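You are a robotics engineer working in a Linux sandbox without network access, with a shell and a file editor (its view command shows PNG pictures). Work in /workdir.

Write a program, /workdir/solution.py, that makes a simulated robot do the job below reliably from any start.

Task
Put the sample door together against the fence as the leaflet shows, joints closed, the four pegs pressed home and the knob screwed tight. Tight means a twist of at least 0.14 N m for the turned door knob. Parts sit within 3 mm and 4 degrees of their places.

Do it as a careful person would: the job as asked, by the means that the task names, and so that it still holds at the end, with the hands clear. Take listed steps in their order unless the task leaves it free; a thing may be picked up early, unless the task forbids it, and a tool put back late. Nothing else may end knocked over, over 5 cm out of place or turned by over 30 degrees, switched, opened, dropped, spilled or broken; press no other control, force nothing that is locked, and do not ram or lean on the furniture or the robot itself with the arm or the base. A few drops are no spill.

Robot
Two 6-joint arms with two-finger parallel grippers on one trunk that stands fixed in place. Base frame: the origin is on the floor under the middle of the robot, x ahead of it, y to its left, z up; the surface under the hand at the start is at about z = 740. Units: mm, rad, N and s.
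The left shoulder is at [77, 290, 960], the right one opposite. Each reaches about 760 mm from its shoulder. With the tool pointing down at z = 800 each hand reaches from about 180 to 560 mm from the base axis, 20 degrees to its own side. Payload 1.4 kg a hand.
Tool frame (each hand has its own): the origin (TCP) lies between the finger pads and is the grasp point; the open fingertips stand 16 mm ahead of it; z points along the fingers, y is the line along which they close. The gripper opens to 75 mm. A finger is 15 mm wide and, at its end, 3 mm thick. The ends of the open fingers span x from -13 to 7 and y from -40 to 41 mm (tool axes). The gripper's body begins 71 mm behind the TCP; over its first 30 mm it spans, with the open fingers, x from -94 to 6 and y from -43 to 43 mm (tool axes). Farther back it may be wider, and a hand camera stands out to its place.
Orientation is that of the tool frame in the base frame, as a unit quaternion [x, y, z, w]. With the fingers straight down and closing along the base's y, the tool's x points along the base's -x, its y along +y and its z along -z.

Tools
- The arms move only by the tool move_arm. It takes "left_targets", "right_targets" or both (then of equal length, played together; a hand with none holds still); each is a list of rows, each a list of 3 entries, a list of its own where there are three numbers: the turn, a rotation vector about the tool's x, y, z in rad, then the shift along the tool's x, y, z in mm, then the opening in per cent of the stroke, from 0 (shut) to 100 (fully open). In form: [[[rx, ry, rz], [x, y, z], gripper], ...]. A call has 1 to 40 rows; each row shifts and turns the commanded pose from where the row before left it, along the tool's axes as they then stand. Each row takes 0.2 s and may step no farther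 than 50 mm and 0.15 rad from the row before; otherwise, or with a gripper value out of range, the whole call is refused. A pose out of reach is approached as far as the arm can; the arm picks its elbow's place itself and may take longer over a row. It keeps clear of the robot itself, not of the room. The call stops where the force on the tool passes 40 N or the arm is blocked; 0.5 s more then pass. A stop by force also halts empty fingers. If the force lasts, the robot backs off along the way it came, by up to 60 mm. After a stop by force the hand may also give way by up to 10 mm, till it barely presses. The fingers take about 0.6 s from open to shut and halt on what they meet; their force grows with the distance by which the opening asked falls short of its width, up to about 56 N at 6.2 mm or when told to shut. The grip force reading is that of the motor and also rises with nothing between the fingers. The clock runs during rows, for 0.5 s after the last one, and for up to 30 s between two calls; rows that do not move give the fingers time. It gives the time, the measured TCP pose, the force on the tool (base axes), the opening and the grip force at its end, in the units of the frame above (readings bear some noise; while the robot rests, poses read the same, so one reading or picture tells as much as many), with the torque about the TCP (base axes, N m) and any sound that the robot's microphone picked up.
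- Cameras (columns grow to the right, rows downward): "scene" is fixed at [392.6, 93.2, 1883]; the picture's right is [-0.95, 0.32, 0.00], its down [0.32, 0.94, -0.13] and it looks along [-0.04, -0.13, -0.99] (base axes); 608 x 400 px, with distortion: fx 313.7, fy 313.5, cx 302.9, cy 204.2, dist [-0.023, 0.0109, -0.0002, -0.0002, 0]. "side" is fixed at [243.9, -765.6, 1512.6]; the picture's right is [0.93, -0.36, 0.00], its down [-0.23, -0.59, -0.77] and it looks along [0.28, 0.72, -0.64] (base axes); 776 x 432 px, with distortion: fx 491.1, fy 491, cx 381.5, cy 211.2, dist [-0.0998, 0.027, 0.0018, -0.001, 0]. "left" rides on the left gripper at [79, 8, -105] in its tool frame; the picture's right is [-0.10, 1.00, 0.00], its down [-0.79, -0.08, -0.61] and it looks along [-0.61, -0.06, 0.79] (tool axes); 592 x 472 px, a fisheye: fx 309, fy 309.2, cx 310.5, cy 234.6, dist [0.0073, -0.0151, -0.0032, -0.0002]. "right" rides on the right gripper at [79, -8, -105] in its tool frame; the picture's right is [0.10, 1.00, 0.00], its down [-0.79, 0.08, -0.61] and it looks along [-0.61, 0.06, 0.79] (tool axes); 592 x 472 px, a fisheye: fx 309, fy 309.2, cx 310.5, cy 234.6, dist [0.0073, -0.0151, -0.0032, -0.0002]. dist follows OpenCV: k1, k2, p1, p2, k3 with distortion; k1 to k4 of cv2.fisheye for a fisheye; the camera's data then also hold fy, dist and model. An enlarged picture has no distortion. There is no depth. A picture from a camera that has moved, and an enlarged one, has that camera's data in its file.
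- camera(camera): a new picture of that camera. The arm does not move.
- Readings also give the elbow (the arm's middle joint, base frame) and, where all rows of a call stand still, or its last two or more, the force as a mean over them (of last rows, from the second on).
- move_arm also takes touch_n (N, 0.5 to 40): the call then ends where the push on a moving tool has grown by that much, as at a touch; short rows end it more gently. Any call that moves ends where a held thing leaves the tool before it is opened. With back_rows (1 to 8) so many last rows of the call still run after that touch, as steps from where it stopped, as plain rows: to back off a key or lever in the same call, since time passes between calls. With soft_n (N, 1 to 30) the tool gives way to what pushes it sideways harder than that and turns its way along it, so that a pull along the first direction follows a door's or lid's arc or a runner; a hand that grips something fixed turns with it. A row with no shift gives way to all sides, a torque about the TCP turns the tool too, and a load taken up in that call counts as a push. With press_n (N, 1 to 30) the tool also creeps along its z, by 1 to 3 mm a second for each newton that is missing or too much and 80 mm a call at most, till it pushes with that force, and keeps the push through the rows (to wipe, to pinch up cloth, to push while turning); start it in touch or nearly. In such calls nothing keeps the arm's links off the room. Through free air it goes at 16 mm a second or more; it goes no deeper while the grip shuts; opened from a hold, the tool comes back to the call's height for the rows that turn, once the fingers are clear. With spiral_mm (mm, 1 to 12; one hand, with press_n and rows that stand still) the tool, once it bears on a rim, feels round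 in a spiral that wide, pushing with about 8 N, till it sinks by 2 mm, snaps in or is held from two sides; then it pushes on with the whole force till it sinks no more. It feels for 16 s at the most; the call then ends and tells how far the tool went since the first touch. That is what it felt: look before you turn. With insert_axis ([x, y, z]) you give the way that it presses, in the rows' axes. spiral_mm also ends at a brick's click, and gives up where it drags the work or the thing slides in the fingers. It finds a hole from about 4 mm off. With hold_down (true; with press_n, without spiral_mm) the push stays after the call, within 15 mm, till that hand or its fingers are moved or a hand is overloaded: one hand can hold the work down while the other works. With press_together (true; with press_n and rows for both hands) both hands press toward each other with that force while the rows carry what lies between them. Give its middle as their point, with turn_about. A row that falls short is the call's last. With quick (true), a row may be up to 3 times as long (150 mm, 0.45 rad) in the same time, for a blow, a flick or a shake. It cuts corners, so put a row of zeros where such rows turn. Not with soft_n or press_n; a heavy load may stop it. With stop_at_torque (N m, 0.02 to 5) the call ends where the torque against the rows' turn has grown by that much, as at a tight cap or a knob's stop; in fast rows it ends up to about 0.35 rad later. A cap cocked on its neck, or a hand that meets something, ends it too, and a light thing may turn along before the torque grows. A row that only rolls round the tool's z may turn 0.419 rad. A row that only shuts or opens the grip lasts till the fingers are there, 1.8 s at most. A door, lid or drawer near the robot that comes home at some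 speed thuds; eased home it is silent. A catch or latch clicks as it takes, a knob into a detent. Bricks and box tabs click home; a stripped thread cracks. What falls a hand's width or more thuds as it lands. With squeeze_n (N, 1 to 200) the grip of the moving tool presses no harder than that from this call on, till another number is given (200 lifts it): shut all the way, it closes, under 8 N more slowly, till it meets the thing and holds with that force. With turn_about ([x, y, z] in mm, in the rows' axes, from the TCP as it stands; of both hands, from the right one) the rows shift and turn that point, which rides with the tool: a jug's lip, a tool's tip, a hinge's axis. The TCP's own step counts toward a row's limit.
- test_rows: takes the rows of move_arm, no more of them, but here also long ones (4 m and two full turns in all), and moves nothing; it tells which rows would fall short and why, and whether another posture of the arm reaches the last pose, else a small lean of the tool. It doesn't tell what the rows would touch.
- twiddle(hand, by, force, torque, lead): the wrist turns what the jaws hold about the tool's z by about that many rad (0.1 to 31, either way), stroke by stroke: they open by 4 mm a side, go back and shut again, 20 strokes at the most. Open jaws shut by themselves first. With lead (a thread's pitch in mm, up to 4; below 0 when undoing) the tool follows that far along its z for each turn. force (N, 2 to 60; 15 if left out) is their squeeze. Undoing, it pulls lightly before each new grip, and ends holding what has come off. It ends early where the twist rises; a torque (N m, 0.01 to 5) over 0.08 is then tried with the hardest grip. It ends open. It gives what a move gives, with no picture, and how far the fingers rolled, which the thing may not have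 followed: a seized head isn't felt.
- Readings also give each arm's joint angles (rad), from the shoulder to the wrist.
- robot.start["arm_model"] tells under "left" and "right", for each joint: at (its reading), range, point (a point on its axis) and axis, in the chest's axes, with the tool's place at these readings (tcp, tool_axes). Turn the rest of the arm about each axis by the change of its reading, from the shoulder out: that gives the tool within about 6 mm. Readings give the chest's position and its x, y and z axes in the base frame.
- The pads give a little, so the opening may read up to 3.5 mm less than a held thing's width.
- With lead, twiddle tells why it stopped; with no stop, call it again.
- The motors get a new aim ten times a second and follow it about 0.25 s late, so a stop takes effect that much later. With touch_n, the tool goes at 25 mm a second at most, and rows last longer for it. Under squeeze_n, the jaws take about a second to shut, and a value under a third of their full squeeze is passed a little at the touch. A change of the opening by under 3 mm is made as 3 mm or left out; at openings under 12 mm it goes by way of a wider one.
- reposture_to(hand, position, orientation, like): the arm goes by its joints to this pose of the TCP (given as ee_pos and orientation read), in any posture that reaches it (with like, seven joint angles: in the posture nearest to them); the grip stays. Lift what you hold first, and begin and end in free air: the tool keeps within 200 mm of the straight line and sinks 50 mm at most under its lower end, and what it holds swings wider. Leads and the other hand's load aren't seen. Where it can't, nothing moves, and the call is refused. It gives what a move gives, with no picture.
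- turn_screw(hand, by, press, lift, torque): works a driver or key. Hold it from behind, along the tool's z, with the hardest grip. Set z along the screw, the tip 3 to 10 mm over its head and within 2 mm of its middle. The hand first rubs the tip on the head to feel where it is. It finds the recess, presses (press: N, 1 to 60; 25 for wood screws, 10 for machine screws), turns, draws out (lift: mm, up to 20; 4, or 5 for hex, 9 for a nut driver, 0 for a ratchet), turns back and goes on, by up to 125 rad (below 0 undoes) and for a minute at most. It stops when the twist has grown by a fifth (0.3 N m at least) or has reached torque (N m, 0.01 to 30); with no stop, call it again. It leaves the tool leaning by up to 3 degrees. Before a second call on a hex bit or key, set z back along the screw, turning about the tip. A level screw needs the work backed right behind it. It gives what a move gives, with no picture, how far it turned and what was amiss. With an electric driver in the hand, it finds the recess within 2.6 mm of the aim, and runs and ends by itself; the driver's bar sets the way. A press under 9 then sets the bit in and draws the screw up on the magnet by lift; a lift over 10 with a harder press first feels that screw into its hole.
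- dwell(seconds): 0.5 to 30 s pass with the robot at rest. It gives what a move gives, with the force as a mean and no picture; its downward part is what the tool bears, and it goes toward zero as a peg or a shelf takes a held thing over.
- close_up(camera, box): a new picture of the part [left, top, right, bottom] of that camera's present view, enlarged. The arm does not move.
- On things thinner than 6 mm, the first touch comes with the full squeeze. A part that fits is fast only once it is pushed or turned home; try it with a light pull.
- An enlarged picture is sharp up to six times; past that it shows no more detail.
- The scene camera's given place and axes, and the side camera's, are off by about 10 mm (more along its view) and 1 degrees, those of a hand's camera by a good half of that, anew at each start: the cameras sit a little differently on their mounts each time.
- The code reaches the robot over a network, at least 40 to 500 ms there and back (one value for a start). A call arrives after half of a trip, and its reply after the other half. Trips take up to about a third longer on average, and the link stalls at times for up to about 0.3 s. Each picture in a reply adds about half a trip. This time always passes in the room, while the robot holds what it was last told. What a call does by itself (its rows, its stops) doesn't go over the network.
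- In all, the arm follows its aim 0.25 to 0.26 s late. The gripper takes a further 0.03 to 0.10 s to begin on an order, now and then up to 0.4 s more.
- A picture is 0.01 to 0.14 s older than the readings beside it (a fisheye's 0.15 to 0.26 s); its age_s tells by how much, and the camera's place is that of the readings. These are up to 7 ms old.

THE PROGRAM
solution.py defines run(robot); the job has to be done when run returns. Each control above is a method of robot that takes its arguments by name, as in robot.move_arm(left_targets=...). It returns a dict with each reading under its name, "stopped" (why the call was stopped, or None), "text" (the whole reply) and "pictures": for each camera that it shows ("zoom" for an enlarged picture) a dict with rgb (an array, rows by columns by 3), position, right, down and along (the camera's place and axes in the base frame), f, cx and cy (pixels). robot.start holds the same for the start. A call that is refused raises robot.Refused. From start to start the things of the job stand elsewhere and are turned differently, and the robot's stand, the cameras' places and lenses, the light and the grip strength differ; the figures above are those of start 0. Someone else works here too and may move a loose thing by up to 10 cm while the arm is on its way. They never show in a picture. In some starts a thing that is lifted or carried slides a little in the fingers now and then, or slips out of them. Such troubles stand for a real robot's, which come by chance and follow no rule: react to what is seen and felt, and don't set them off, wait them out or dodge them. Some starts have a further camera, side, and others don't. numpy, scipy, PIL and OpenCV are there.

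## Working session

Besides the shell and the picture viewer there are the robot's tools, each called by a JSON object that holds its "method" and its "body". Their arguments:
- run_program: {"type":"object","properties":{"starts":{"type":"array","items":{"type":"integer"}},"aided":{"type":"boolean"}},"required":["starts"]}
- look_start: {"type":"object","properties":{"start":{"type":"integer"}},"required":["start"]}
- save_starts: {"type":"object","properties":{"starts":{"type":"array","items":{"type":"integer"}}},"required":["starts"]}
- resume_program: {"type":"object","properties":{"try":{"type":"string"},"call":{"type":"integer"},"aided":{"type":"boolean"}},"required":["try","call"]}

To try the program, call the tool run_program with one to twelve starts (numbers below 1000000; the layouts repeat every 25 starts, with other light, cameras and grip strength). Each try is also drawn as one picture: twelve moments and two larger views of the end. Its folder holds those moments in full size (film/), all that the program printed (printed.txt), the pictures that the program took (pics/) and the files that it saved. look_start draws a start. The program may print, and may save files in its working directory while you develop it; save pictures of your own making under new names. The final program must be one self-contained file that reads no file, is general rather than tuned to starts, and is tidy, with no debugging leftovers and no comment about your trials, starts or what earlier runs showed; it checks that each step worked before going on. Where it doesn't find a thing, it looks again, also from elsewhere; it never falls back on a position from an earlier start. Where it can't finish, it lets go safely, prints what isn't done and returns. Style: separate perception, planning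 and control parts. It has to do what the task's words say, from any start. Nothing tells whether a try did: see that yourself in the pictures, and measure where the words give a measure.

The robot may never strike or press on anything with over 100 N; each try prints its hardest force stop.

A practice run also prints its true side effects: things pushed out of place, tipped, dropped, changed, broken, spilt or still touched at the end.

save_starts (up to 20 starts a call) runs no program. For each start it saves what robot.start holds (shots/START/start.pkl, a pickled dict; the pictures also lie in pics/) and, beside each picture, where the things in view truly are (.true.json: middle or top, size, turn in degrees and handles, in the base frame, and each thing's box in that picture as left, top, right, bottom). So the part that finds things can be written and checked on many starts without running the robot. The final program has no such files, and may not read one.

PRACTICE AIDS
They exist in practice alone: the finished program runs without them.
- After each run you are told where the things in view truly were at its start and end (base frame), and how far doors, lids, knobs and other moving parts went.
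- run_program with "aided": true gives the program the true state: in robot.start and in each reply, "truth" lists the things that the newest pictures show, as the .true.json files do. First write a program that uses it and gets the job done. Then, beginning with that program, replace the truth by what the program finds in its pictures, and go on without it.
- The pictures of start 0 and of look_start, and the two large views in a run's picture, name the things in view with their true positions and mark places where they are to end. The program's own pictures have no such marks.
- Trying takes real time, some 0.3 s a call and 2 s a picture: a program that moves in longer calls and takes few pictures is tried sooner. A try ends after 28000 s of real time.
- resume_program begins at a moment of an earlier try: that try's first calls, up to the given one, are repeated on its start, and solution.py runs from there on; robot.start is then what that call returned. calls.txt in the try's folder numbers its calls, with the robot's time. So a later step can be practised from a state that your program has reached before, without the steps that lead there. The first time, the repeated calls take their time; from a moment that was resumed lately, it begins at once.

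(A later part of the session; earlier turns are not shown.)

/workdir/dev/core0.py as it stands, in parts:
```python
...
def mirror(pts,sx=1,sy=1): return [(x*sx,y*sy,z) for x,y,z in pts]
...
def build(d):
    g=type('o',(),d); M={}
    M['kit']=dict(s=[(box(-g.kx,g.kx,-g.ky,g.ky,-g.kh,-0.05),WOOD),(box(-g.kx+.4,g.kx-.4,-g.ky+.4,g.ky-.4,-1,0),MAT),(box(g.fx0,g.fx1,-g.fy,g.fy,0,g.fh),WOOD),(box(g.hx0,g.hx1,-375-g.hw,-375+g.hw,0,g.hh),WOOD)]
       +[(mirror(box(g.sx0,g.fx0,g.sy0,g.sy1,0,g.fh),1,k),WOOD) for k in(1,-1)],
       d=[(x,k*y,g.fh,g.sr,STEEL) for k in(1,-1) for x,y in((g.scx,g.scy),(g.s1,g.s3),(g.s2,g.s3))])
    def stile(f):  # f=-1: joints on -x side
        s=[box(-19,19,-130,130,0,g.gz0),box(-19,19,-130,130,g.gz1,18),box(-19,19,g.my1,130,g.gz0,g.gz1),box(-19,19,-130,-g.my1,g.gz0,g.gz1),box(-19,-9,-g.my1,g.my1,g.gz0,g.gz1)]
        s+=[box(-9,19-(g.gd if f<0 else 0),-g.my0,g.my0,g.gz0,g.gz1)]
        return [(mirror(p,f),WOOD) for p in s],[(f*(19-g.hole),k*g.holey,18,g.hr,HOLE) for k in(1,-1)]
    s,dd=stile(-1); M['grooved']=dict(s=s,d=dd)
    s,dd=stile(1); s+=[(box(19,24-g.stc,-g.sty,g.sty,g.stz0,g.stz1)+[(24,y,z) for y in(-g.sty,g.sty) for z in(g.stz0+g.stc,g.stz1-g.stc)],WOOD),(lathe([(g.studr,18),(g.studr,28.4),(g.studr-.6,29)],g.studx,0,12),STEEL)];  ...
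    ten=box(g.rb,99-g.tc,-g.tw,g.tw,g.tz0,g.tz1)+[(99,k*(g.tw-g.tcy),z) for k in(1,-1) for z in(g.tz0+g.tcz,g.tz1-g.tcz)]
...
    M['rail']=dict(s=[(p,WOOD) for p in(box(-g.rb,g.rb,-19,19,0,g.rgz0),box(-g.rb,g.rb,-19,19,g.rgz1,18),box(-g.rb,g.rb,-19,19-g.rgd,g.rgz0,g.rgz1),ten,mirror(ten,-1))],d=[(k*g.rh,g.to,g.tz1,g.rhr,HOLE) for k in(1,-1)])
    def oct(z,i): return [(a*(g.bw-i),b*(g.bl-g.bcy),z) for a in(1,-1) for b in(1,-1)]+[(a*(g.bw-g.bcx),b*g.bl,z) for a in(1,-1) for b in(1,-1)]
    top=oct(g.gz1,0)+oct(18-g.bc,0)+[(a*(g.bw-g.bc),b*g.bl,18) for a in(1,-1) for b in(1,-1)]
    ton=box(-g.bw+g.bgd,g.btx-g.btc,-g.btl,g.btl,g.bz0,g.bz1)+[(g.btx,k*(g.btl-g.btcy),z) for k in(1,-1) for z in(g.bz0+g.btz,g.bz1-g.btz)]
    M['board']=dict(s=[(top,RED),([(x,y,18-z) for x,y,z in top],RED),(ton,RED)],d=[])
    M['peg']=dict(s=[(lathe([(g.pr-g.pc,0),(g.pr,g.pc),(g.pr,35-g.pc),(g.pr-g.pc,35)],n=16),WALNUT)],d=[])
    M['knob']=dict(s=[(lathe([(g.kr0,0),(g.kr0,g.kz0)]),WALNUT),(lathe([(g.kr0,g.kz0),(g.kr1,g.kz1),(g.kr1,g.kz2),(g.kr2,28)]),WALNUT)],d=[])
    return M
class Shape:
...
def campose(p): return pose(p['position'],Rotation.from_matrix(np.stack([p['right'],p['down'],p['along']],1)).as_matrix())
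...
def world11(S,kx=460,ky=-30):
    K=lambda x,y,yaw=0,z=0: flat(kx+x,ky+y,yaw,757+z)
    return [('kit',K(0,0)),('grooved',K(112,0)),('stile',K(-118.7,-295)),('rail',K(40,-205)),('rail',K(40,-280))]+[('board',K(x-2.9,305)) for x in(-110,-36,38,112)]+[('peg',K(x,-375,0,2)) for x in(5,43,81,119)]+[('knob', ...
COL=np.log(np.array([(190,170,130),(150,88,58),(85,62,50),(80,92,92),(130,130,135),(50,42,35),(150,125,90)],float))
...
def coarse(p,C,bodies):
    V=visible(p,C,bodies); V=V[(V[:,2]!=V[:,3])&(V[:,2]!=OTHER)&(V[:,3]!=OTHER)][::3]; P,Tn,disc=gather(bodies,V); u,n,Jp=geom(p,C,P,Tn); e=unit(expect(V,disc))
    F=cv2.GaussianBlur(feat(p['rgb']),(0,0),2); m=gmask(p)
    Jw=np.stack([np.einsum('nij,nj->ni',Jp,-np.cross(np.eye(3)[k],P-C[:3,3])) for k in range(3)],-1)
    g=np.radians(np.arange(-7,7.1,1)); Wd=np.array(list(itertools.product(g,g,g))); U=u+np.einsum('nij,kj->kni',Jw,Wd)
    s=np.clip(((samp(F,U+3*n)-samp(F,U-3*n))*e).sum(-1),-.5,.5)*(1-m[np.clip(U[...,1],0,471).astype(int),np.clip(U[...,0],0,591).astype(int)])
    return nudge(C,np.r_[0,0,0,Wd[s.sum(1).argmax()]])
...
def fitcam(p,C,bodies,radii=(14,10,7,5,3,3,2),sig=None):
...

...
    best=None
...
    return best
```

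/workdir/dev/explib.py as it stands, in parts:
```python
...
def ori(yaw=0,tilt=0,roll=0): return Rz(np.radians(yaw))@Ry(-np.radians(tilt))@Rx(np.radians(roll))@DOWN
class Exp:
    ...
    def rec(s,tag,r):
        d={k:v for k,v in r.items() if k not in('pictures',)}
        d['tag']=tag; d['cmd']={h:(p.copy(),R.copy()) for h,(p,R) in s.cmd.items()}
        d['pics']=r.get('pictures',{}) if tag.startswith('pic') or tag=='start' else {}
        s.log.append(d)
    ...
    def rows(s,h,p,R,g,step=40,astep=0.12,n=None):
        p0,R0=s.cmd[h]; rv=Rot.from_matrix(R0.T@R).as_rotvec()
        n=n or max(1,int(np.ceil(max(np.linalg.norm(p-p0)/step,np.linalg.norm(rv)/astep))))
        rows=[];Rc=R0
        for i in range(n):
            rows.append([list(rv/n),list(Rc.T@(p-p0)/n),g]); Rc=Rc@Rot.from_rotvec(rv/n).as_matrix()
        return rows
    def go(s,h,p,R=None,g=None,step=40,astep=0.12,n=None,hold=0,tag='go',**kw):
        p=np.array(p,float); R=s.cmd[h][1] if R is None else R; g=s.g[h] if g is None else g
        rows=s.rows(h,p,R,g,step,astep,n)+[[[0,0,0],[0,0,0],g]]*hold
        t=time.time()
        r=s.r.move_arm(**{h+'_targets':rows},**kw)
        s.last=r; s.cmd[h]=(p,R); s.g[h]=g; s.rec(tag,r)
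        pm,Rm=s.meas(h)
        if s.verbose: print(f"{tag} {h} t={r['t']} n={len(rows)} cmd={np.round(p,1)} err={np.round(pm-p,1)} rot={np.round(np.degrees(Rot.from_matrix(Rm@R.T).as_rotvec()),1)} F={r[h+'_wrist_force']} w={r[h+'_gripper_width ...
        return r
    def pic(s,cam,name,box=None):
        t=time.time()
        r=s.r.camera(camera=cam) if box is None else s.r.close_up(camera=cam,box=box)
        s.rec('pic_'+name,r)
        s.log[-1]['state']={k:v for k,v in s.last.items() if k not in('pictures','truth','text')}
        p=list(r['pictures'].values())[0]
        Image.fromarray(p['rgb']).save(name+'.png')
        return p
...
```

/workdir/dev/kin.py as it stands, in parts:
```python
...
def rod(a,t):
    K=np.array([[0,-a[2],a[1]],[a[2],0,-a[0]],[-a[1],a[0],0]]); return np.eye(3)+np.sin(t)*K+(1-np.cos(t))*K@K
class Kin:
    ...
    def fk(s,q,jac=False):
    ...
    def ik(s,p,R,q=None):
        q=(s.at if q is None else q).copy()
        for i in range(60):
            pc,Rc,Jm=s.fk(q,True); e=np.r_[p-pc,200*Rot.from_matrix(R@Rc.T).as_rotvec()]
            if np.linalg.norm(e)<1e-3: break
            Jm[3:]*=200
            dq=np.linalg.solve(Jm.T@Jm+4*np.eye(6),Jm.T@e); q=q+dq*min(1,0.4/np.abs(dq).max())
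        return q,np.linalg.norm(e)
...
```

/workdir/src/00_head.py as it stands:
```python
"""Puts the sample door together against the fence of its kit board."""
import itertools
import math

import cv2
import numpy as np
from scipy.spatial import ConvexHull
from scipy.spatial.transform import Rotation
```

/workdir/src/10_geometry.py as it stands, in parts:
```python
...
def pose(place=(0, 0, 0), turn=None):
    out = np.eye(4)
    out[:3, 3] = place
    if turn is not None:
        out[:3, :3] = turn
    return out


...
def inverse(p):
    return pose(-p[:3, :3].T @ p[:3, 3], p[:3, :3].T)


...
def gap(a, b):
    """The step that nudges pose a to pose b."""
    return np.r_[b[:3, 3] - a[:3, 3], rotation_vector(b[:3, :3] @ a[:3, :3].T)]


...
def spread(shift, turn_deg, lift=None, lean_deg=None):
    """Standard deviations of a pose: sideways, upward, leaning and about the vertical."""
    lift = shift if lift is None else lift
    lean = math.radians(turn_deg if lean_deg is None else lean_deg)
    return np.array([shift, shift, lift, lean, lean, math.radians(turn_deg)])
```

View /tmp/m1.png

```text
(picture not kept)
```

```bash
cd /workdir
python3 - <<'E'
import re
s=open('dev/core0.py').read()
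a=s.index('D0=dict('); b=s.index('def build')
s=s[:a]+'''D0=dict(kx=147.5,ky=430,kh=16,fx0=131,fx1=145,fy=146,fh=14,sx0=102,sy0=131,sy1=146,hx0=-10,hx1=134,hw=15,hh=14,
 scx=138.5,scy=90,s1=108,s2=126,s3=138.5,sr=3,
 gz0=5.4,gz1=12.6,my1=122.4,my0=97.6,gd=7,hole=13,holey=110,hr=4.25,
 rb=72,tw=12,to=1,tz0=6,tz1=12,tc=3,tcy=2,tcz=1.5,rh=85,rhr=4.7,rgd=6,rgz0=5.2,rgz1=12.8,
 bw=18,bl=91.7,bc=1.5,bcx=1.2,bcy=1.2,bz0=6,bz1=12,btc=1.5,btz=1.5,bgd=6,btl=96.6,btx=23,btcy=1.5,
 sty=91,stz0=6,stz1=12,stc=1.5,studr=2,studx=0,
 pr=4,pc=0.6,kr0=11,kz0=12.5,kr1=15.5,kz1=16,kz2=25,kr2=12)
'''+s[b:]
s=s.replace("    M['rail']=dict(","    ten=[(x,y+g.to,z) for x,y,z in ten]\n    M['rail']=dict(").replace("(k*g.rh,0,g.tz1","(k*g.rh,g.to,g.tz1")
s=s.replace("('stile',K(-116,-295))","('stile',K(-118.7,-295))").replace("K(x,305)","K(x-2.9,305)")
s+='''
def robustcam(p,C0,B):
    best=None
    for Ci,rad in((coarse(p,C0,B),(7,5,3,2)),(C0,(14,10,7,5,3,2))):
        r=fitcam(p,Ci,B,rad)
        if best is None or r[2]*r[3]>best[2]*best[3]: best=r
    return best
'''
open('dev/core0.py','w').write(s)
E
cat > dev/t3.py <<'E'
import sys,pickle; sys.path.insert(0,'dev')
from core0 import *
np.set_printoptions(precision=1,suppress=True,linewidth=200)
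M=build(D0); S={k:Shape(m,4) for k,m in M.items()}
run=sys.argv[1]
L=pickle.load(open(f'runs/{run}/log.pkl','rb'))
B=[(S[k],T) for k,T in world11(S)]; out=[]
for d in L:
    if not d['tag'].startswith('pic'): continue
    h,p=list(d['pics'].items())[0]
    if p.get('model')!='fisheye': continue
    C0=campose(p); C,md,fr,n=robustcam(p,C0,B); g=gap(C0,C)
    st=d['state']; T=pose(st[h+'_ee_pos'],Rotation.from_quat(st[h+'_orientation']).as_matrix())
    gt=gap(T,C@inverse(C0)@T)
    print(d['tag'][4:],gt[:3],np.degrees(gt[3:]),round(md,2),round(fr,2),n,flush=True); out.append((d['tag'],h,C0,C,fr,n,d))
    d['pics']=None
pickle.dump(out,open(f'runs/{run}/fits.pkl','wb'))
E
export OMP_NUM_THREADS=1; (python3 dev/t3.py 007_start36 > /tmp/o36.txt &) ; time python3 dev/t3.py 007_start11; sleep 10
```

```text
other [ 2.4 -2.4 -6.5] [-0.3 -0.2 -1.1] 0.33 0.77 1650
other2 [ 2.  -2.6 -6.9] [-0.4 -0.2 -1. ] 0.33 0.71 1402
fing_right_100 [-1.8 -5.2 -7.1] [-0.3 -0.6 -1.2] 0.24 0.79 1632
fing_right_50 [-2.  -5.2 -7.1] [-0.3 -0.6 -1.3] 0.24 0.8 1568
fing_right_0 [-1.8 -5.  -7.1] [-0.3 -0.7 -1.2] 0.23 0.79 1522
k_right_0 [-3.3 -4.8 -5.7] [-0.1 -0.6 -1.3] 0.24 0.82 1132
k_right_1 [-3.3 -3.6 -6.4] [-0.2 -0.5 -1. ] 0.31 0.79 1177
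k_right_2 [-1.8 -4.4 -6.4] [-0.2 -0.6 -1.1] 0.24 0.86 1093
k_right_3b [-2.  -3.7 -6.5] [-0.2 -0.6 -1. ] 0.24 0.86 1084
k_right_3 [-3.8 -4.3 -8.4] [-0.5 -0.5 -0.9] 0.26 0.74 2028
k_right_4 [-2.9 -4.3 -6.2] [ 0.1 -0.6 -1.3] 0.24 0.8 1359
k_right_5 [ 5.  -4.4 -4. ] [ 0.3 -0.8 -1.3] 0.28 0.8 1010
k_right_6b [ 5.3 -4.3 -4.9] [ 0.3 -0.7 -1.2] 0.31 0.73 951
k_right_6 [ 5.  -3.6 -4. ] [ 0.2 -0.7 -1.2] 0.3 0.78 746
k_right_7 [-2.7 -3.6 -6.6] [-0.1 -0.5 -1. ] 0.27 0.82 1173
k_right_8 [ 4.9 -1.5 -5.4] [ 0.3 -1.1 -1. ] 0.23 0.78 1137
k_right_9b [ 4.7 -1.6 -5.1] [ 0.4 -1.  -1.1] 0.24 0.77 1122
k_right_9 [-0.2 -5.2 -8.4] [-0.1 -0.1 -1.2] 0.23 0.83 1121
k_right_10 [ 4.4 -4.3 -8.8] [ 0.  -0.2 -1. ] 0.27 0.77 1320
k_right_11 [ 2.8 -1.7 -5.5] [-0.1 -1.1 -1.3] 0.32 0.78 730
k_right_12b [ 4.6 -4.4 -6.1] [ 0.1 -0.8 -1.2] 0.24 0.87 797
k_right_12 [-1.3 -5.2 -6.8] [-0.3 -0.5 -1.3] 0.22 0.88 1227
k_right_13 [-3.9 -3.8 -7.3] [-0.1 -0.1 -1.2] 0.21 0.9 914
k_right_14 [-3.4 -2.5 -6.7] [ 0.  -0.6 -1.1] 0.28 0.73 1270
k_right_15b [-2.9 -2.4 -6.8] [ 0.  -0.7 -1.1] 0.29 0.72 1266
k_right_15 [ 4.7 -3.4 -6. ] [-0.2 -1.  -1.6] 0.17 0.75 662
k_right_16 [-2.6 -3.2 -5.8] [-0.4 -0.8 -1. ] 0.28 0.82 1005
k_right_17 [-1.3 -4.2 -7.1] [ 0.2 -0.2 -1.1] 0.27 0.81 1789
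k_right_18b [-1.9 -2.8 -7.1] [ 0.2 -0.3 -1. ] 0.28 0.81 1690
k_right_18 [ 5.6 -4.4 -6.2] [ 0.  -0.9 -1.4] 0.2 0.85 557
k_right_19 [ 3.1 -2.9 -5.3] [ 0.2  1.1 -1.1] 0.43 0.63 1410
k_right_20 [-2.6 -2.2 -6. ] [ 0.2 -0.7 -1.1] 0.28 0.78 1477
k_right_21b [-2.3 -2.3 -5.6] [ 0.2 -0.7 -1.1] 0.28 0.8 1424
k_right_21 [ 4.7 -2.6 -0.6] [ 0.5 -0.8 -0.9] 0.39 0.7 1097
fing_left_100 [-2.6  8.6 -4. ] [0.  1.4 1.5] 0.24 0.75 1789
fing_left_50 [-2.3  8.8 -3.7] [0.  1.4 1.5] 0.26 0.75 1794
fing_left_0 [-2.3  8.4 -3.8] [0.  1.4 1.5] 0.25 0.73 1716
k_left_0 [ 0.8  9.9 -5.4] [-0.7  2.5  0.8] 0.29 0.8 1013
k_left_1 [ 2.8 12.3 -7.3] [0.2 2.1 1. ] 0.24 0.78 1227
k_left_2 [-3.2  5.7 -9.6] [-0.4  2.   0.3] 0.22 0.89 757
k_left_3b [-1.3  8.9 -9.9] [-0.4  2.1  0.7] 0.21 0.89 734
k_left_3 [-2.1  9.7 -5. ] [0.3 1.3 1.4] 0.25 0.75 1564
k_left_4 [ 0.8 11.2 -5.3] [-0.2  2.5  0.9] 0.28 0.83 909
k_left_5 [-3.3  3.  -8.4] [-1.2  1.5  0.4] 0.23 0.86 1443
k_left_6b [-2.8  5.8 -8.7] [-1.2  1.5  0.8] 0.22 0.85 1365
k_left_6 [ 1.2  8.  -5.1] [-1.1  1.9  1.7] 0.2 0.8 1058
k_left_7 [ -2.2  -0.4 -10.1] [0.4 1.8 1.2] 0.67 0.52 1630
k_left_8 [-3.9  5.  -2.7] [0.2 1.4 1.5] 0.22 0.75 1041
k_left_9b [-3.4  4.3 -3.7] [0.9 1.5 1.6] 0.41 0.62 965
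k_left_9 [-2.2  7.5 -9.3] [-0.3  1.9  0.9] 0.25 0.78 1922
k_left_10 [-3.4 -0.9 -3.4] [-0.3  1.4  1.2] 0.31 0.71 1503
k_left_11 [-2.9  9.5 -4.1] [0.4 1.5 1.5] 0.27 0.74 1679
k_left_12b [-3.   9.5 -3.9] [0.5 1.5 1.4] 0.26 0.75 1707
k_left_12 [-3.8  5.  -3.1] [-0.6  1.4  1.5] 0.19 0.81 1313
k_left_13 [-6.   6.3  0.2] [-0.3  1.6  1.2] 0.49 0.61 1375
k_left_14 [ 3.8  9.3 -7.5] [-0.6  1.9  0.6] 0.27 0.77 1698
k_left_15b [ 3.9 10.6 -7.3] [-0.5  1.9  0.8] 0.27 0.78 1705
k_left_15 [ 2.3  1.2 -5.2] [1.2 1.7 1.7] 0.45 0.66 504
k_left_16 [ 3.8 11.8 -7.5] [-0.2  2.3  0.7] 0.31 0.74 1550
k_left_17 [-3.6 -0.1 -2.5] [-1.1  1.1  1.2] 0.31 0.74 1312
k_left_18b [-3.9  0.8 -2. ] [-1.   1.2  1.5] 0.32 0.77 1274
k_left_18 [-5.1  4.  -2.4] [-1.3  1.5  1.7] 0.33 0.74 1541
k_left_19 [-2.9  5.7 -1.6] [0.4 1.9 1.3] 0.39 0.67 1869
k_left_20 [-3.1  5.7 -9.5] [-0.6  1.7  0.5] 0.25 0.8 1837
k_left_21b [ -2.4   6.7 -10.2] [-0.6  1.8  0.7] 0.27 0.79 1875
k_left_21 [-2.2 10.  -7.6] [0.1 1.7 1.1] 0.21 0.82 1259
real	1m33.199s
user	1m31.044s
sys	0m1.044s
```

```bash
cd /workdir; cat > dev/t4.py <<'E'
import sys,pickle; sys.path.insert(0,'dev')
from core0 import *
from kin import *
np.set_printoptions(precision=2,suppress=True,linewidth=200)
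def grav(k,q):
    # rough gravity torques (N m): masses on links
    R=np.eye(3);t=np.zeros(3);A=[];P=[]
    for a,p,d in zip(k.ax,k.pt,q-k.at):
        A.append(R@a);P.append(R@p+t); Ri=rod(a,d); t=t+R@(p-Ri@p); R=R@Ri
    tcp=R@k.tcp+t
    ms=[(1,(P[1]+P[2])/2,1.4),(2,(P[2]+P[3])/2,1.0),(3,P[4],.45),(4,P[5],.4),(5,P[5]*.6+tcp*.4,.8)]
    return np.array([sum(np.cross(c-P[j],[0,0,-9.81*m])@A[j] for l,c,m in ms if l>=j)/1000 for j in range(6)])
for run in('007_start11','007_start36'):
  F=pickle.load(open(f'runs/{run}/fits.pkl','rb')); st0=pickle.load(open(f'runs/{run}/log.pkl','rb'))[0]
  for hand in('right','left'):
    k=Kin(st0,hand); rows=[]
    for tag,h,C0,C,fr,n,d in F:
        if h!=hand or fr<0.72: continue
        st=d['state']; q=np.array(st[h+'_joint angles'])[J]; T=pose(st[h+'_ee_pos'],Rotation.from_quat(st[h+'_orientation']).as_matrix())
        q=k.ik(T[:3,3],T[:3,:3],q)[0]; qc=k.ik(*d['cmd'][h],q)[0]; Jm=k.fk(q,True)[2]
        y=gap(T,C@inverse(C0)@T); R=T[:3,:3]; Mo=np.block([[R,np.zeros((3,3))],[np.zeros((3,3)),R]])
        rows.append((y,Jm,Mo,grav(k,q),qc-q,q,tag))
    Wt=np.array([1,1,1,250,250,250.])
    def fit(fs,name,show=False):
        A=np.vstack([np.hstack([f(r) for f,_ in fs])*Wt[:,None] for r in rows]); y=np.concatenate([r[0]*Wt for r in rows]); sig=np.concatenate([s for _,s in fs]); w=np.ones(len(y))
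        for it in range(5):
            x=np.linalg.solve(A.T@(A*w[:,None])/.25+np.diag(sig**-2.),A.T@(w*y)/.25); res=(y-A@x); w=1/(1+(res/1.5)**2)
        res=res.reshape(-1,6)
        print(run,hand,name,len(rows),'rms',np.sqrt((res**2).mean(0))*[1,1,1,.23,.23,.23])
        if show:
            i=0
            for _,s in fs: print('    ',x[i:i+len(s)]*np.where(s<.5,57.3,1)); i+=len(s)
        return res
    off=(lambda r:r[1],np.full(6,.02)); mo=(lambda r:r[2],spread(5,1)); gr=(lambda r:r[1]*r[3],np.array([.001,.002,.002,.005,.01,.001])); sg=(lambda r:r[1]*np.tanh(r[4]/.003),np.full(6,.01)); li=(lambda r:r[1]*r[4],np.full(6,.4)); sc=(lambda r:r[1]*(r[5]-k.at),np.full(6,.01)); gs=(lambda r:r[1]*np.tanh(r[3]/.1),np.full(6,.01))
    fit([off,mo],'off+mount'); fit([off,mo,gr],'+grav'); fit([off,mo,sg],'+sign'); fit([off,mo,li],'+lin'); fit([off,mo,gr,sg],'+grav+sign',True); fit([off,mo,gr,sg,gs,sc],'+all',True)
E
python3 dev/t4.py
```

```text
007_start11 right off+mount 31 rms [0.57 1.21 0.82 0.31 0.15 0.16]
007_start11 right +grav 31 rms [0.53 1.19 0.73 0.29 0.11 0.16]
007_start11 right +sign 31 rms [0.5  0.72 0.79 0.31 0.13 0.09]
007_start11 right +lin 31 rms [0.51 0.64 0.83 0.31 0.13 0.09]
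007_start11 right +grav+sign 31 rms [0.4  0.67 0.64 0.28 0.08 0.09]
     [ 0.07 -1.1   0.68 -1.2   0.11  0.58]
     [ 3.39 -4.61  5.31  0.3   0.12  0.58]
     [ 0.    0.06  0.06  0.24  1.41 -0.  ]
     [-0.18 -0.07 -0.02 -0.04  0.03 -0.08]
007_start11 right +all 31 rms [0.4  0.56 0.64 0.27 0.09 0.09]
     [ 0.2  -0.9   0.54 -1.33  0.15  0.59]
     [ 3.8  -4.46  5.48  0.22  0.26  0.58]
     [ 0.    0.05  0.07  0.24 -0.09 -0.  ]
     [-0.17 -0.07 -0.01 -0.04  0.   -0.1 ]
     [ 0.   -0.22  0.14 -0.01  0.37 -0.13]
     [-0.14 -0.01 -0.08 -0.07  0.01  0.01]
007_start11 left off+mount 26 rms [2.29 2.17 1.06 0.2  0.24 0.2 ]
007_start11 left +grav 26 rms [1.96 2.45 0.87 0.2  0.2  0.2 ]
007_start11 left +sign 26 rms [1.87 1.9  1.03 0.21 0.26 0.22]
007_start11 left +lin 26 rms [1.09 1.2  0.9  0.11 0.23 0.21]
007_start11 left +grav+sign 26 rms [1.82 2.07 0.82 0.21 0.22 0.21]
     [-1.19  0.23 -1.81  2.54 -1.06  0.11]
     [ 3.27  2.61  7.86  0.1  -0.42 -0.16]
     [ 0.    0.01  0.14  0.19  1.05 -0.  ]
     [ 0.08 -0.03  0.08 -0.16  0.17 -0.03]
007_start11 left +all 26 rms [1.75 1.25 0.72 0.13 0.24 0.27]
     [-1.33 -0.61 -1.83  2.67 -1.08  0.09]
     [ 4.64  3.35  8.98  0.09 -0.07 -0.17]
     [ 0.    0.1   0.15  0.33 -0.32 -0.  ]
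     [ 0.06 -0.06  0.08 -0.12  0.11 -0.02]
     [ 0.   -0.15 -0.46  0.47  0.63 -0.15]
     [-0.6   0.29  0.94  0.82  0.02  0.1 ]
007_start36 right off+mount 25 rms [0.5  1.28 0.83 0.2  0.18 0.14]
007_start36 right +grav 25 rms [0.39 1.22 0.68 0.17 0.13 0.14]
007_start36 right +sign 25 rms [0.47 0.54 0.88 0.21 0.13 0.09]
007_start36 right +lin 25 rms [0.49 0.62 0.9  0.21 0.13 0.08]
007_start36 right +grav+sign 25 rms [0.26 0.5  0.64 0.18 0.09 0.09]
     [ 0.07 -1.42  0.86 -1.03  0.08  0.38]
     [-6.27  3.21 -0.2   0.24  0.13  0.19]
     [ 0.    0.07  0.04  0.32 -0.    0.  ]
     [-0.19 -0.1  -0.05 -0.06 -0.01 -0.04]
007_start36 right +all 25 rms [0.26 0.47 0.61 0.17 0.08 0.09]
     [ 0.07 -1.26  0.66 -1.12  0.09  0.37]
     [-6.13  3.24 -0.04  0.22  0.18  0.18]
     [ 0.    0.09  0.05  0.18 -0.15  0.  ]
     [-0.17 -0.09 -0.05 -0.05 -0.02 -0.03]
     [ 0.   -0.31  0.17 -0.    0.08  0.06]
     [-0.12 -0.19 -0.09 -0.27  0.39 -0.02]
007_start36 left off+mount 10 rms [2.55 1.45 0.48 0.1  0.13 0.2 ]
007_start36 left +grav 10 rms [2.31 1.43 0.51 0.11 0.11 0.2 ]
007_start36 left +sign 10 rms [2.5  1.44 0.46 0.1  0.13 0.2 ]
007_start36 left +lin 10 rms [1.22 1.54 0.46 0.08 0.14 0.22]
007_start36 left +grav+sign 10 rms [2.31 1.44 0.51 0.11 0.11 0.19]
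     [-0.71 -0.54 -0.62  2.83 -1.1   0.25]
     [ 4.81 -0.66 -4.56 -0.33 -0.04 -0.17]
     [ 0.    0.01 -0.05  0.31 -0.1   0.  ]
     [-0.01 -0.14  0.15 -0.01 -0.01 -0.06]
007_start36 left +all 10 rms [1.83 1.4  0.55 0.09 0.11 0.17]
     [-0.85 -0.63 -0.95  2.35 -1.02  0.21]
     [ 4.91 -0.17 -4.6  -0.39  0.01 -0.16]
     [ 0.    0.05  0.02  0.16 -0.13 -0.  ]
     [-0.08 -0.16  0.24  0.01  0.04 -0.05]
     [ 0.   -0.16 -0.24  0.81  0.23 -0.28]
     [-0.48  0.19  0.5   0.21  0.3  -0.13]
```

```bash
cd /workdir; cat > dev/t5.py <<'E'
import sys,pickle; sys.path.insert(0,'dev')
from core0 import *
from kin import *
import matplotlib; matplotlib.use('Agg'); import matplotlib.pyplot as plt
np.set_printoptions(precision=2,suppress=True,linewidth=200)
exec(open('dev/t4.py').read().split('for run in')[0].split('np.set_printoptions')[1].split('\n',1)[1])
fig,ax=plt.subplots(3,6,figsize=(18,9))
for run in('007_start11','007_start36'):
  L=pickle.load(open(f'runs/{run}/log.pkl','rb'))
  for h in('right','left'):
    k=Kin(L[0],h); X=[]; qp=None
    for d in L:
        if d['tag']!='go': continue
        q=np.array(d[h+'_joint angles'])[J]; T=pose(d[h+'_ee_pos'],Rotation.from_quat(d[h+'_orientation']).as_matrix())
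        q=k.ik(T[:3,3],T[:3,:3],q)[0]; qc=k.ik(*d['cmd'][h],q)[0]; Jm=k.fk(q,True)[2]
        if qp is not None and np.abs(qc-qp).max()>1e-3:
            F=d.get(h+'_mean force',d[h+'_wrist_force']); tau=Jm[:3].T@F/1000+Jm[3:].T@d[h+'_torque']
            X.append(np.r_[np.degrees(qc-q),tau,np.degrees(qc-qp),grav(k,q)])
        qp=qc
    X=np.array(X)
    for j in range(6):
        ax[0,j].plot(X[:,j],X[:,6+j],'.',label=run+h); ax[1,j].plot(np.arcsinh(X[:,12+j]),X[:,j],'.'); ax[2,j].plot(X[:,18+j],X[:,j],'.')
ax[0,0].legend(); plt.tight_layout(); plt.savefig('/tmp/m1.png',dpi=80)
E
python3 dev/t5.py
```

```text
Traceback (most recent call last):
  File "/workdir/dev/t5.py", line 4, in <module>
    import matplotlib; matplotlib.use('Agg'); import matplotlib.pyplot as plt
    ^^^^^^^^^^^^^^^^^
ModuleNotFoundError: No module named 'matplotlib'
```

View /tmp/m1.png

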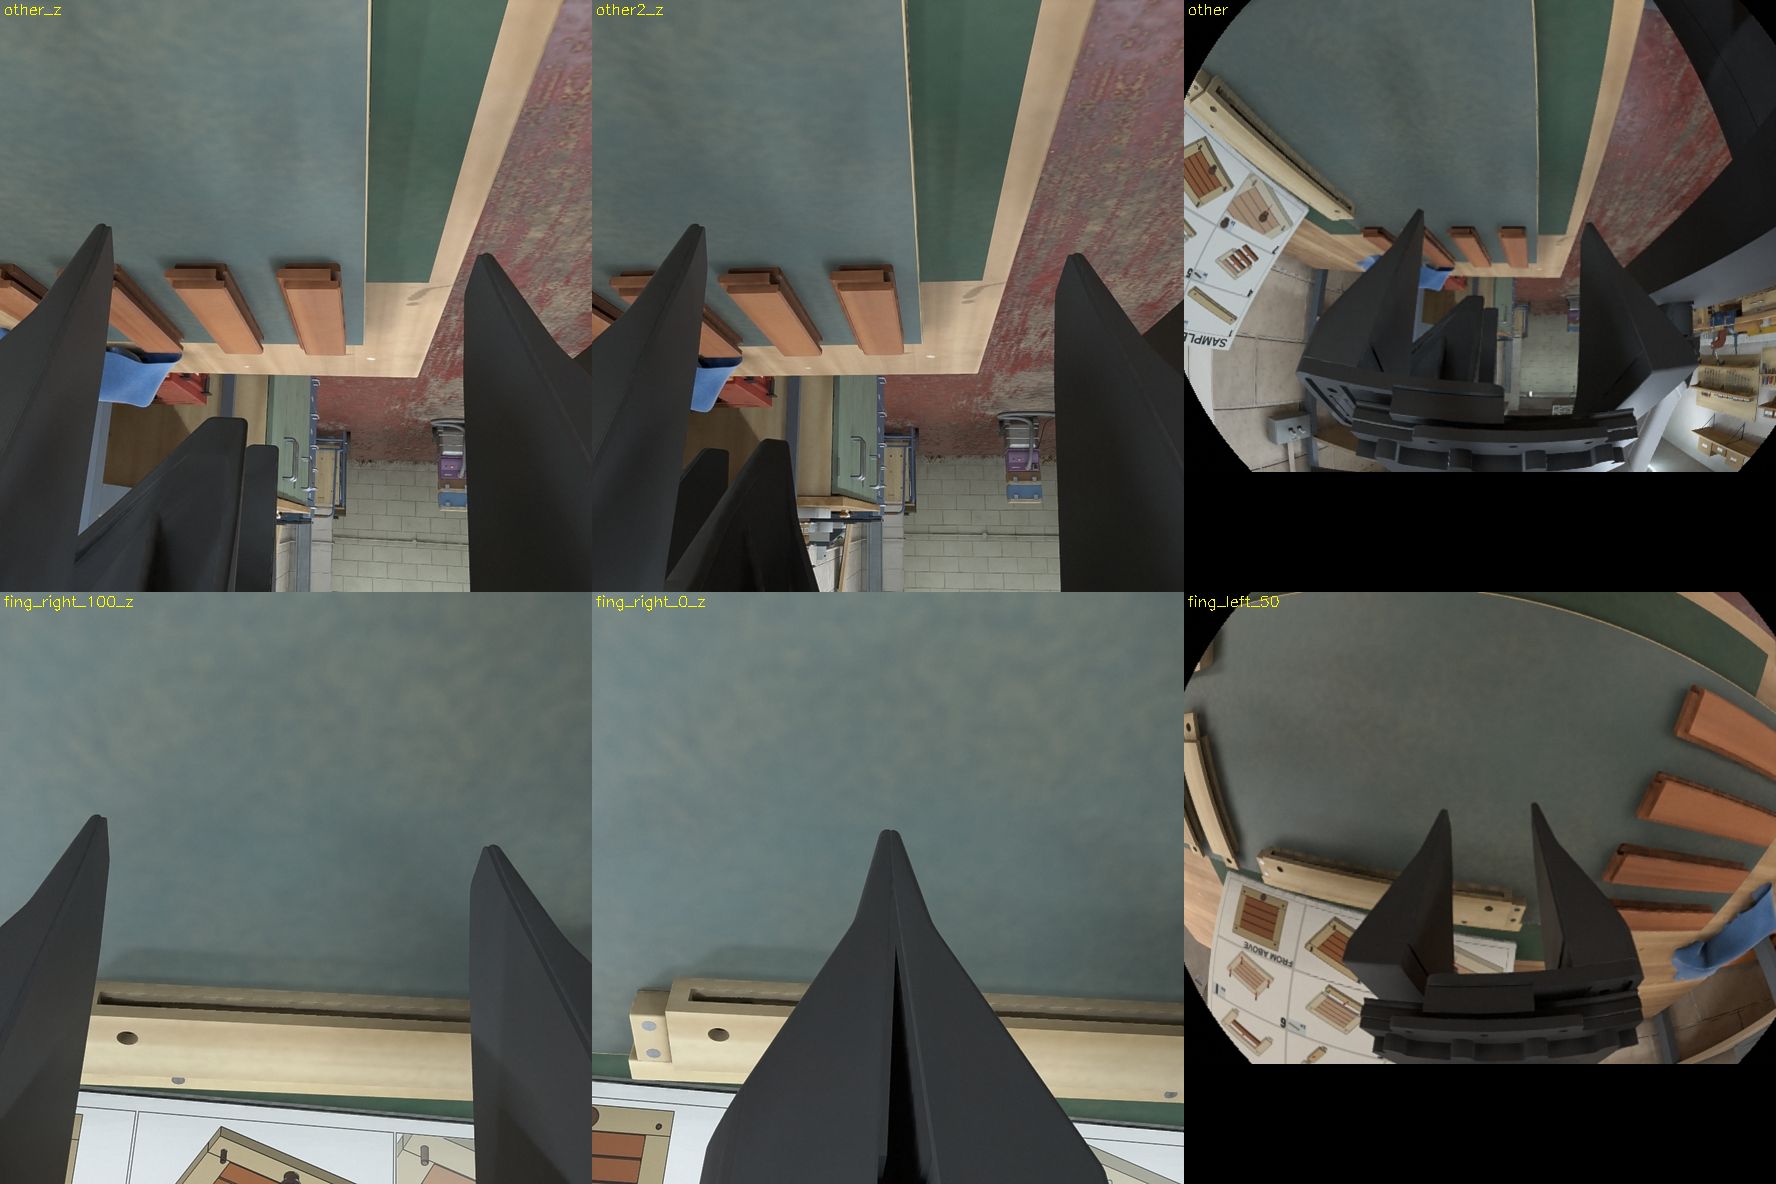

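```bash
cd /workdir; cat > dev/plot.py <<'E'
import cv2,numpy as np
COLS=[(200,0,0),(0,150,0),(0,0,220),(0,160,200),(160,0,160),(90,90,90)]
class Fig:
    def __init__(s,r,c,w=250,h=220): s.r,s.c,s.w,s.h=r,c,w,h; s.d={}
    def add(s,i,j,x,y,line=False): s.d.setdefault((i,j),[]).append((np.array(x,float),np.array(y,float),line))
    def save(s,f='/tmp/plot.png'):
        im=np.full((s.r*s.h,s.c*s.w,3),255,np.uint8)
        for (i,j),L in s.d.items():
            X=np.concatenate([l[0] for l in L]);Y=np.concatenate([l[1] for l in L]); x0,x1,y0,y1=X.min(),X.max()+1e-9,Y.min(),Y.max()+1e-9
            px=lambda x:int(j*s.w+8+(x-x0)/(x1-x0)*(s.w-16)); py=lambda y:int((i+1)*s.h-16-(y-y0)/(y1-y0)*(s.h-32))
            cv2.rectangle(im,(j*s.w,i*s.h),((j+1)*s.w,(i+1)*s.h),(0,0,0))
            if x0<0<x1: cv2.line(im,(px(0),py(y0)),(px(0),py(y1)),(200,200,200))
            if y0<0<y1: cv2.line(im,(px(x0),py(0)),(px(x1),py(0)),(200,200,200))
            for k,(x,y,line) in enumerate(L):
                P=[(px(a),py(b)) for a,b in zip(x,y)]
                for p in P: cv2.circle(im,p,1 if line else 2,COLS[k%6],-1)
                if line: cv2.polylines(im,[np.array(P)],False,COLS[k%6])
            cv2.putText(im,f'y {y0:.2f}..{y1:.2f}',(j*s.w+3,i*s.h+11),0,.4,(0,0,0)); cv2.putText(im,f'x {x0:.2f}..{x1:.2f}',(j*s.w+3,(i+1)*s.h-3),0,.4,(0,0,0))
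        cv2.imwrite(f,im)
E
sed -i "s/^import matplotlib.*/from plot import Fig/; s/^fig,ax=.*/f=Fig(3,6)/; s/ax\[0,j\].plot.*/f.add(0,j,X[:,j],X[:,6+j]); f.add(1,j,np.arcsinh(X[:,12+j]),X[:,j]); f.add(2,j,X[:,18+j],X[:,j])/; s/^ax\[0,0\].*/f.save()/" dev/t5.py; python3 dev/t5.py
```

```text
(no output)
```

View /tmp/plot.png

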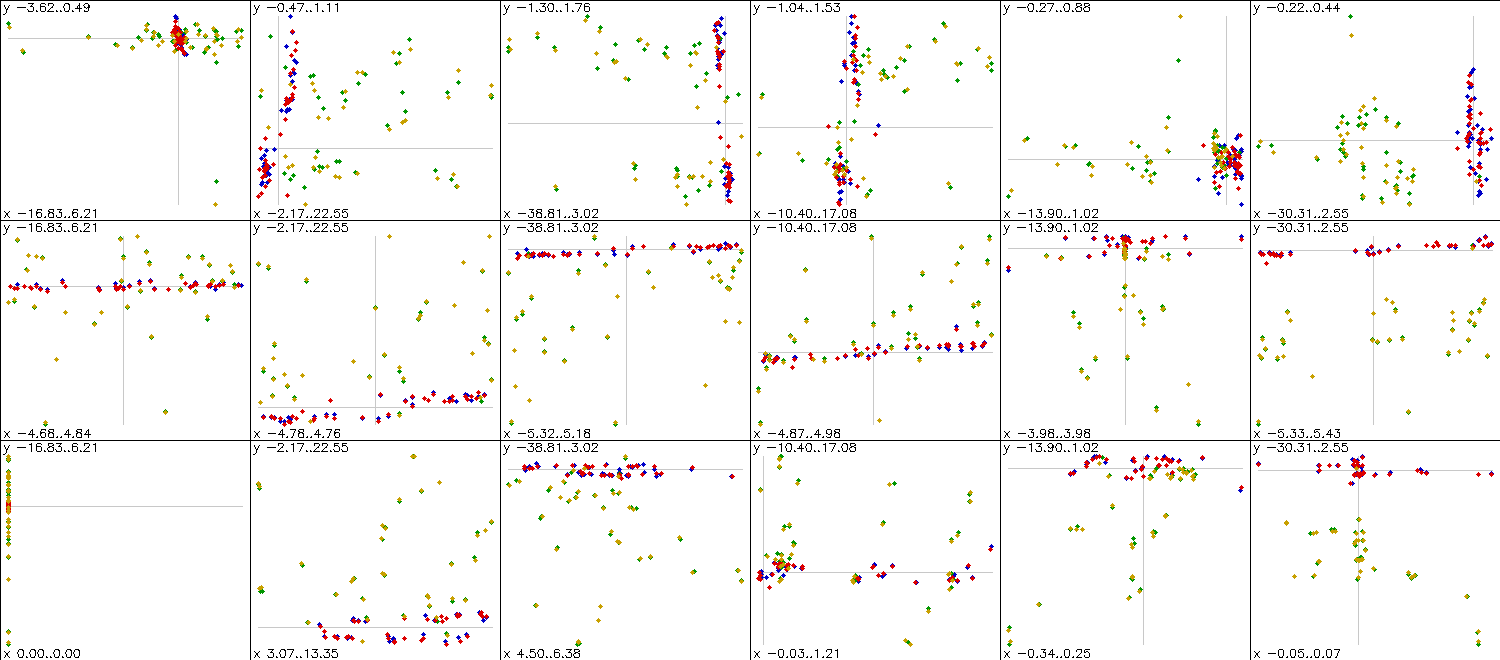

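```bash
cd /workdir; cat > solution.py <<'E'
import sys,os
sys.path.insert(0,'/workdir/dev')
from explib import *
from kin import *
def run(robot):
    e=Exp(robot); h='right'; k=Kin(robot.start,h)
    e.go('left',[300,330,950],ori())
    e.go(h,[330,-200,900],ori(0,0))
    for pi,(p,R) in enumerate((([430,-100,850],ori(0,0)),([560,-100,850],ori(0,30)))):
        e.go(h,p,R,hold=3); q0=k.ik(np.array(p,float),R)[0]
        seq=list(np.arange(0,3.1,.3))+list(np.arange(3,-3.1,-.3))+list(np.arange(-3,1.6,.3))
        for a in seq:
            pp,RR=k.fk(q0+np.radians(a)*np.array([.5,1,1,1,.6,1])); e.go(h,pp,RR,n=1,tag=f'hyst{pi}')
        for rep in range(2):
            e.go(h,np.array(p)+[20-40*rep,15-30*rep,10],R,hold=1)
            for i,a in enumerate(np.linspace(1.6,0.2,8)):
                pp,RR=k.fk(q0+(-1)**i*np.radians(a)*np.array([.5,1.6,1.6,1.3,.6,1.2])); e.go(h,pp,RR,n=1,tag=f'dith{pi}')
            e.go(h,p,R,n=1,tag=f'dith{pi}')
    e.go(h,[430,-100,800],ori(0,0),g=0,hold=4)
    for z in list(np.arange(790,745,-3.))+list(np.arange(745,795,5.)):
        r=e.go(h,[430,-100,z],n=1,hold=3,tag='down')
        if z in(790,745,760): e.pic(h,f'down{z:.0f}')
    r=e.go(h,[430,-100,760],n=6,touch_n=5,tag='touch'); print(r['text'][:60],r['stopped'])
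    for i in range(2): r=e.go(h,e.cmd[h][0],n=3,tag='touch')
    r=e.go(h,e.cmd[h][0]+[0,0,40],n=3,hold=3,tag='touch')
    r=robot.reposture_to(hand=h,position=[520,-30,820],orientation=list(Rot.from_matrix(ori(0,20)).as_quat())); e.last=r; e.cmd[h]=(np.array([520.,-30,820]),ori(0,20)); e.rec('repost',r); print(r['text'][-300:])
    e.go(h,e.cmd[h][0],n=3,tag='repost')
    e.go(h,[525,-30,786],hold=3,tag='repost')
    for x in list(np.arange(530,600,5.))+list(np.arange(595,525,-10.)):
        r=e.go(h,[x,-30,784],n=1,hold=3,tag='push')
        if x in(530,595): e.pic(h,f'push{x:.0f}')
        if abs(r[h+'_wrist_force'][0])>28: break
    e.go(h,[500,-30,790],hold=3);e.go(h,[450,-100,850],hold=3)
    e.save()
E
cat > dev/t6.py <<'E'
import sys,pickle; sys.path.insert(0,'dev')
from core0 import *
from kin import *
from plot import Fig
np.set_printoptions(precision=1,suppress=True,linewidth=200)
L=pickle.load(open(sys.argv[1]+'/log.pkl','rb')); h='right'; k=Kin(L[0],h); X={}
for d in L[1:]:
    if d['tag'].startswith('pic'): continue
    q=np.array(d[h+'_joint angles'])[J]; T=pose(d[h+'_ee_pos'],Rotation.from_quat(d[h+'_orientation']).as_matrix())
    q=k.ik(T[:3,3],T[:3,:3],q)[0]; qc=k.ik(*d['cmd'][h],q)[0]; Jm=k.fk(q,True)[2]
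    F=d.get(h+'_mean force',d[h+'_wrist_force']); tau=Jm[:3].T@F/1000+Jm[3:].T@d[h+'_torque']
    X.setdefault(d['tag'],[]).append(np.r_[np.degrees(qc),np.degrees(q),tau])
    if d['tag'] in('down','touch','repost','push'): print(d['tag'],d['cmd'][h][0],T[:3,3]-d['cmd'][h][0],np.degrees(qc-q),np.array(F),d['stopped'] or '')
f=Fig(4,6)
for j in range(6):
    for t in('hyst0','hyst1'):
        x=np.array(X[t]); f.add(0,j,x[:,j]-x[0,j],x[:,j]-x[:,6+j],True); f.add(1,j,x[:,j]-x[:,6+j],x[:,12+j],True)
    for t in('dith0','dith1'):
        x=np.array(X[t]); f.add(2,j,np.arange(len(x)),x[:,6+j]-x[-1,j],True)
    for t in('down','push'):
        x=np.array(X[t]); f.add(3,j,x[:,j]-x[:,6+j],x[:,12+j],True)
f.save()
E
```

```text
(no output)
```

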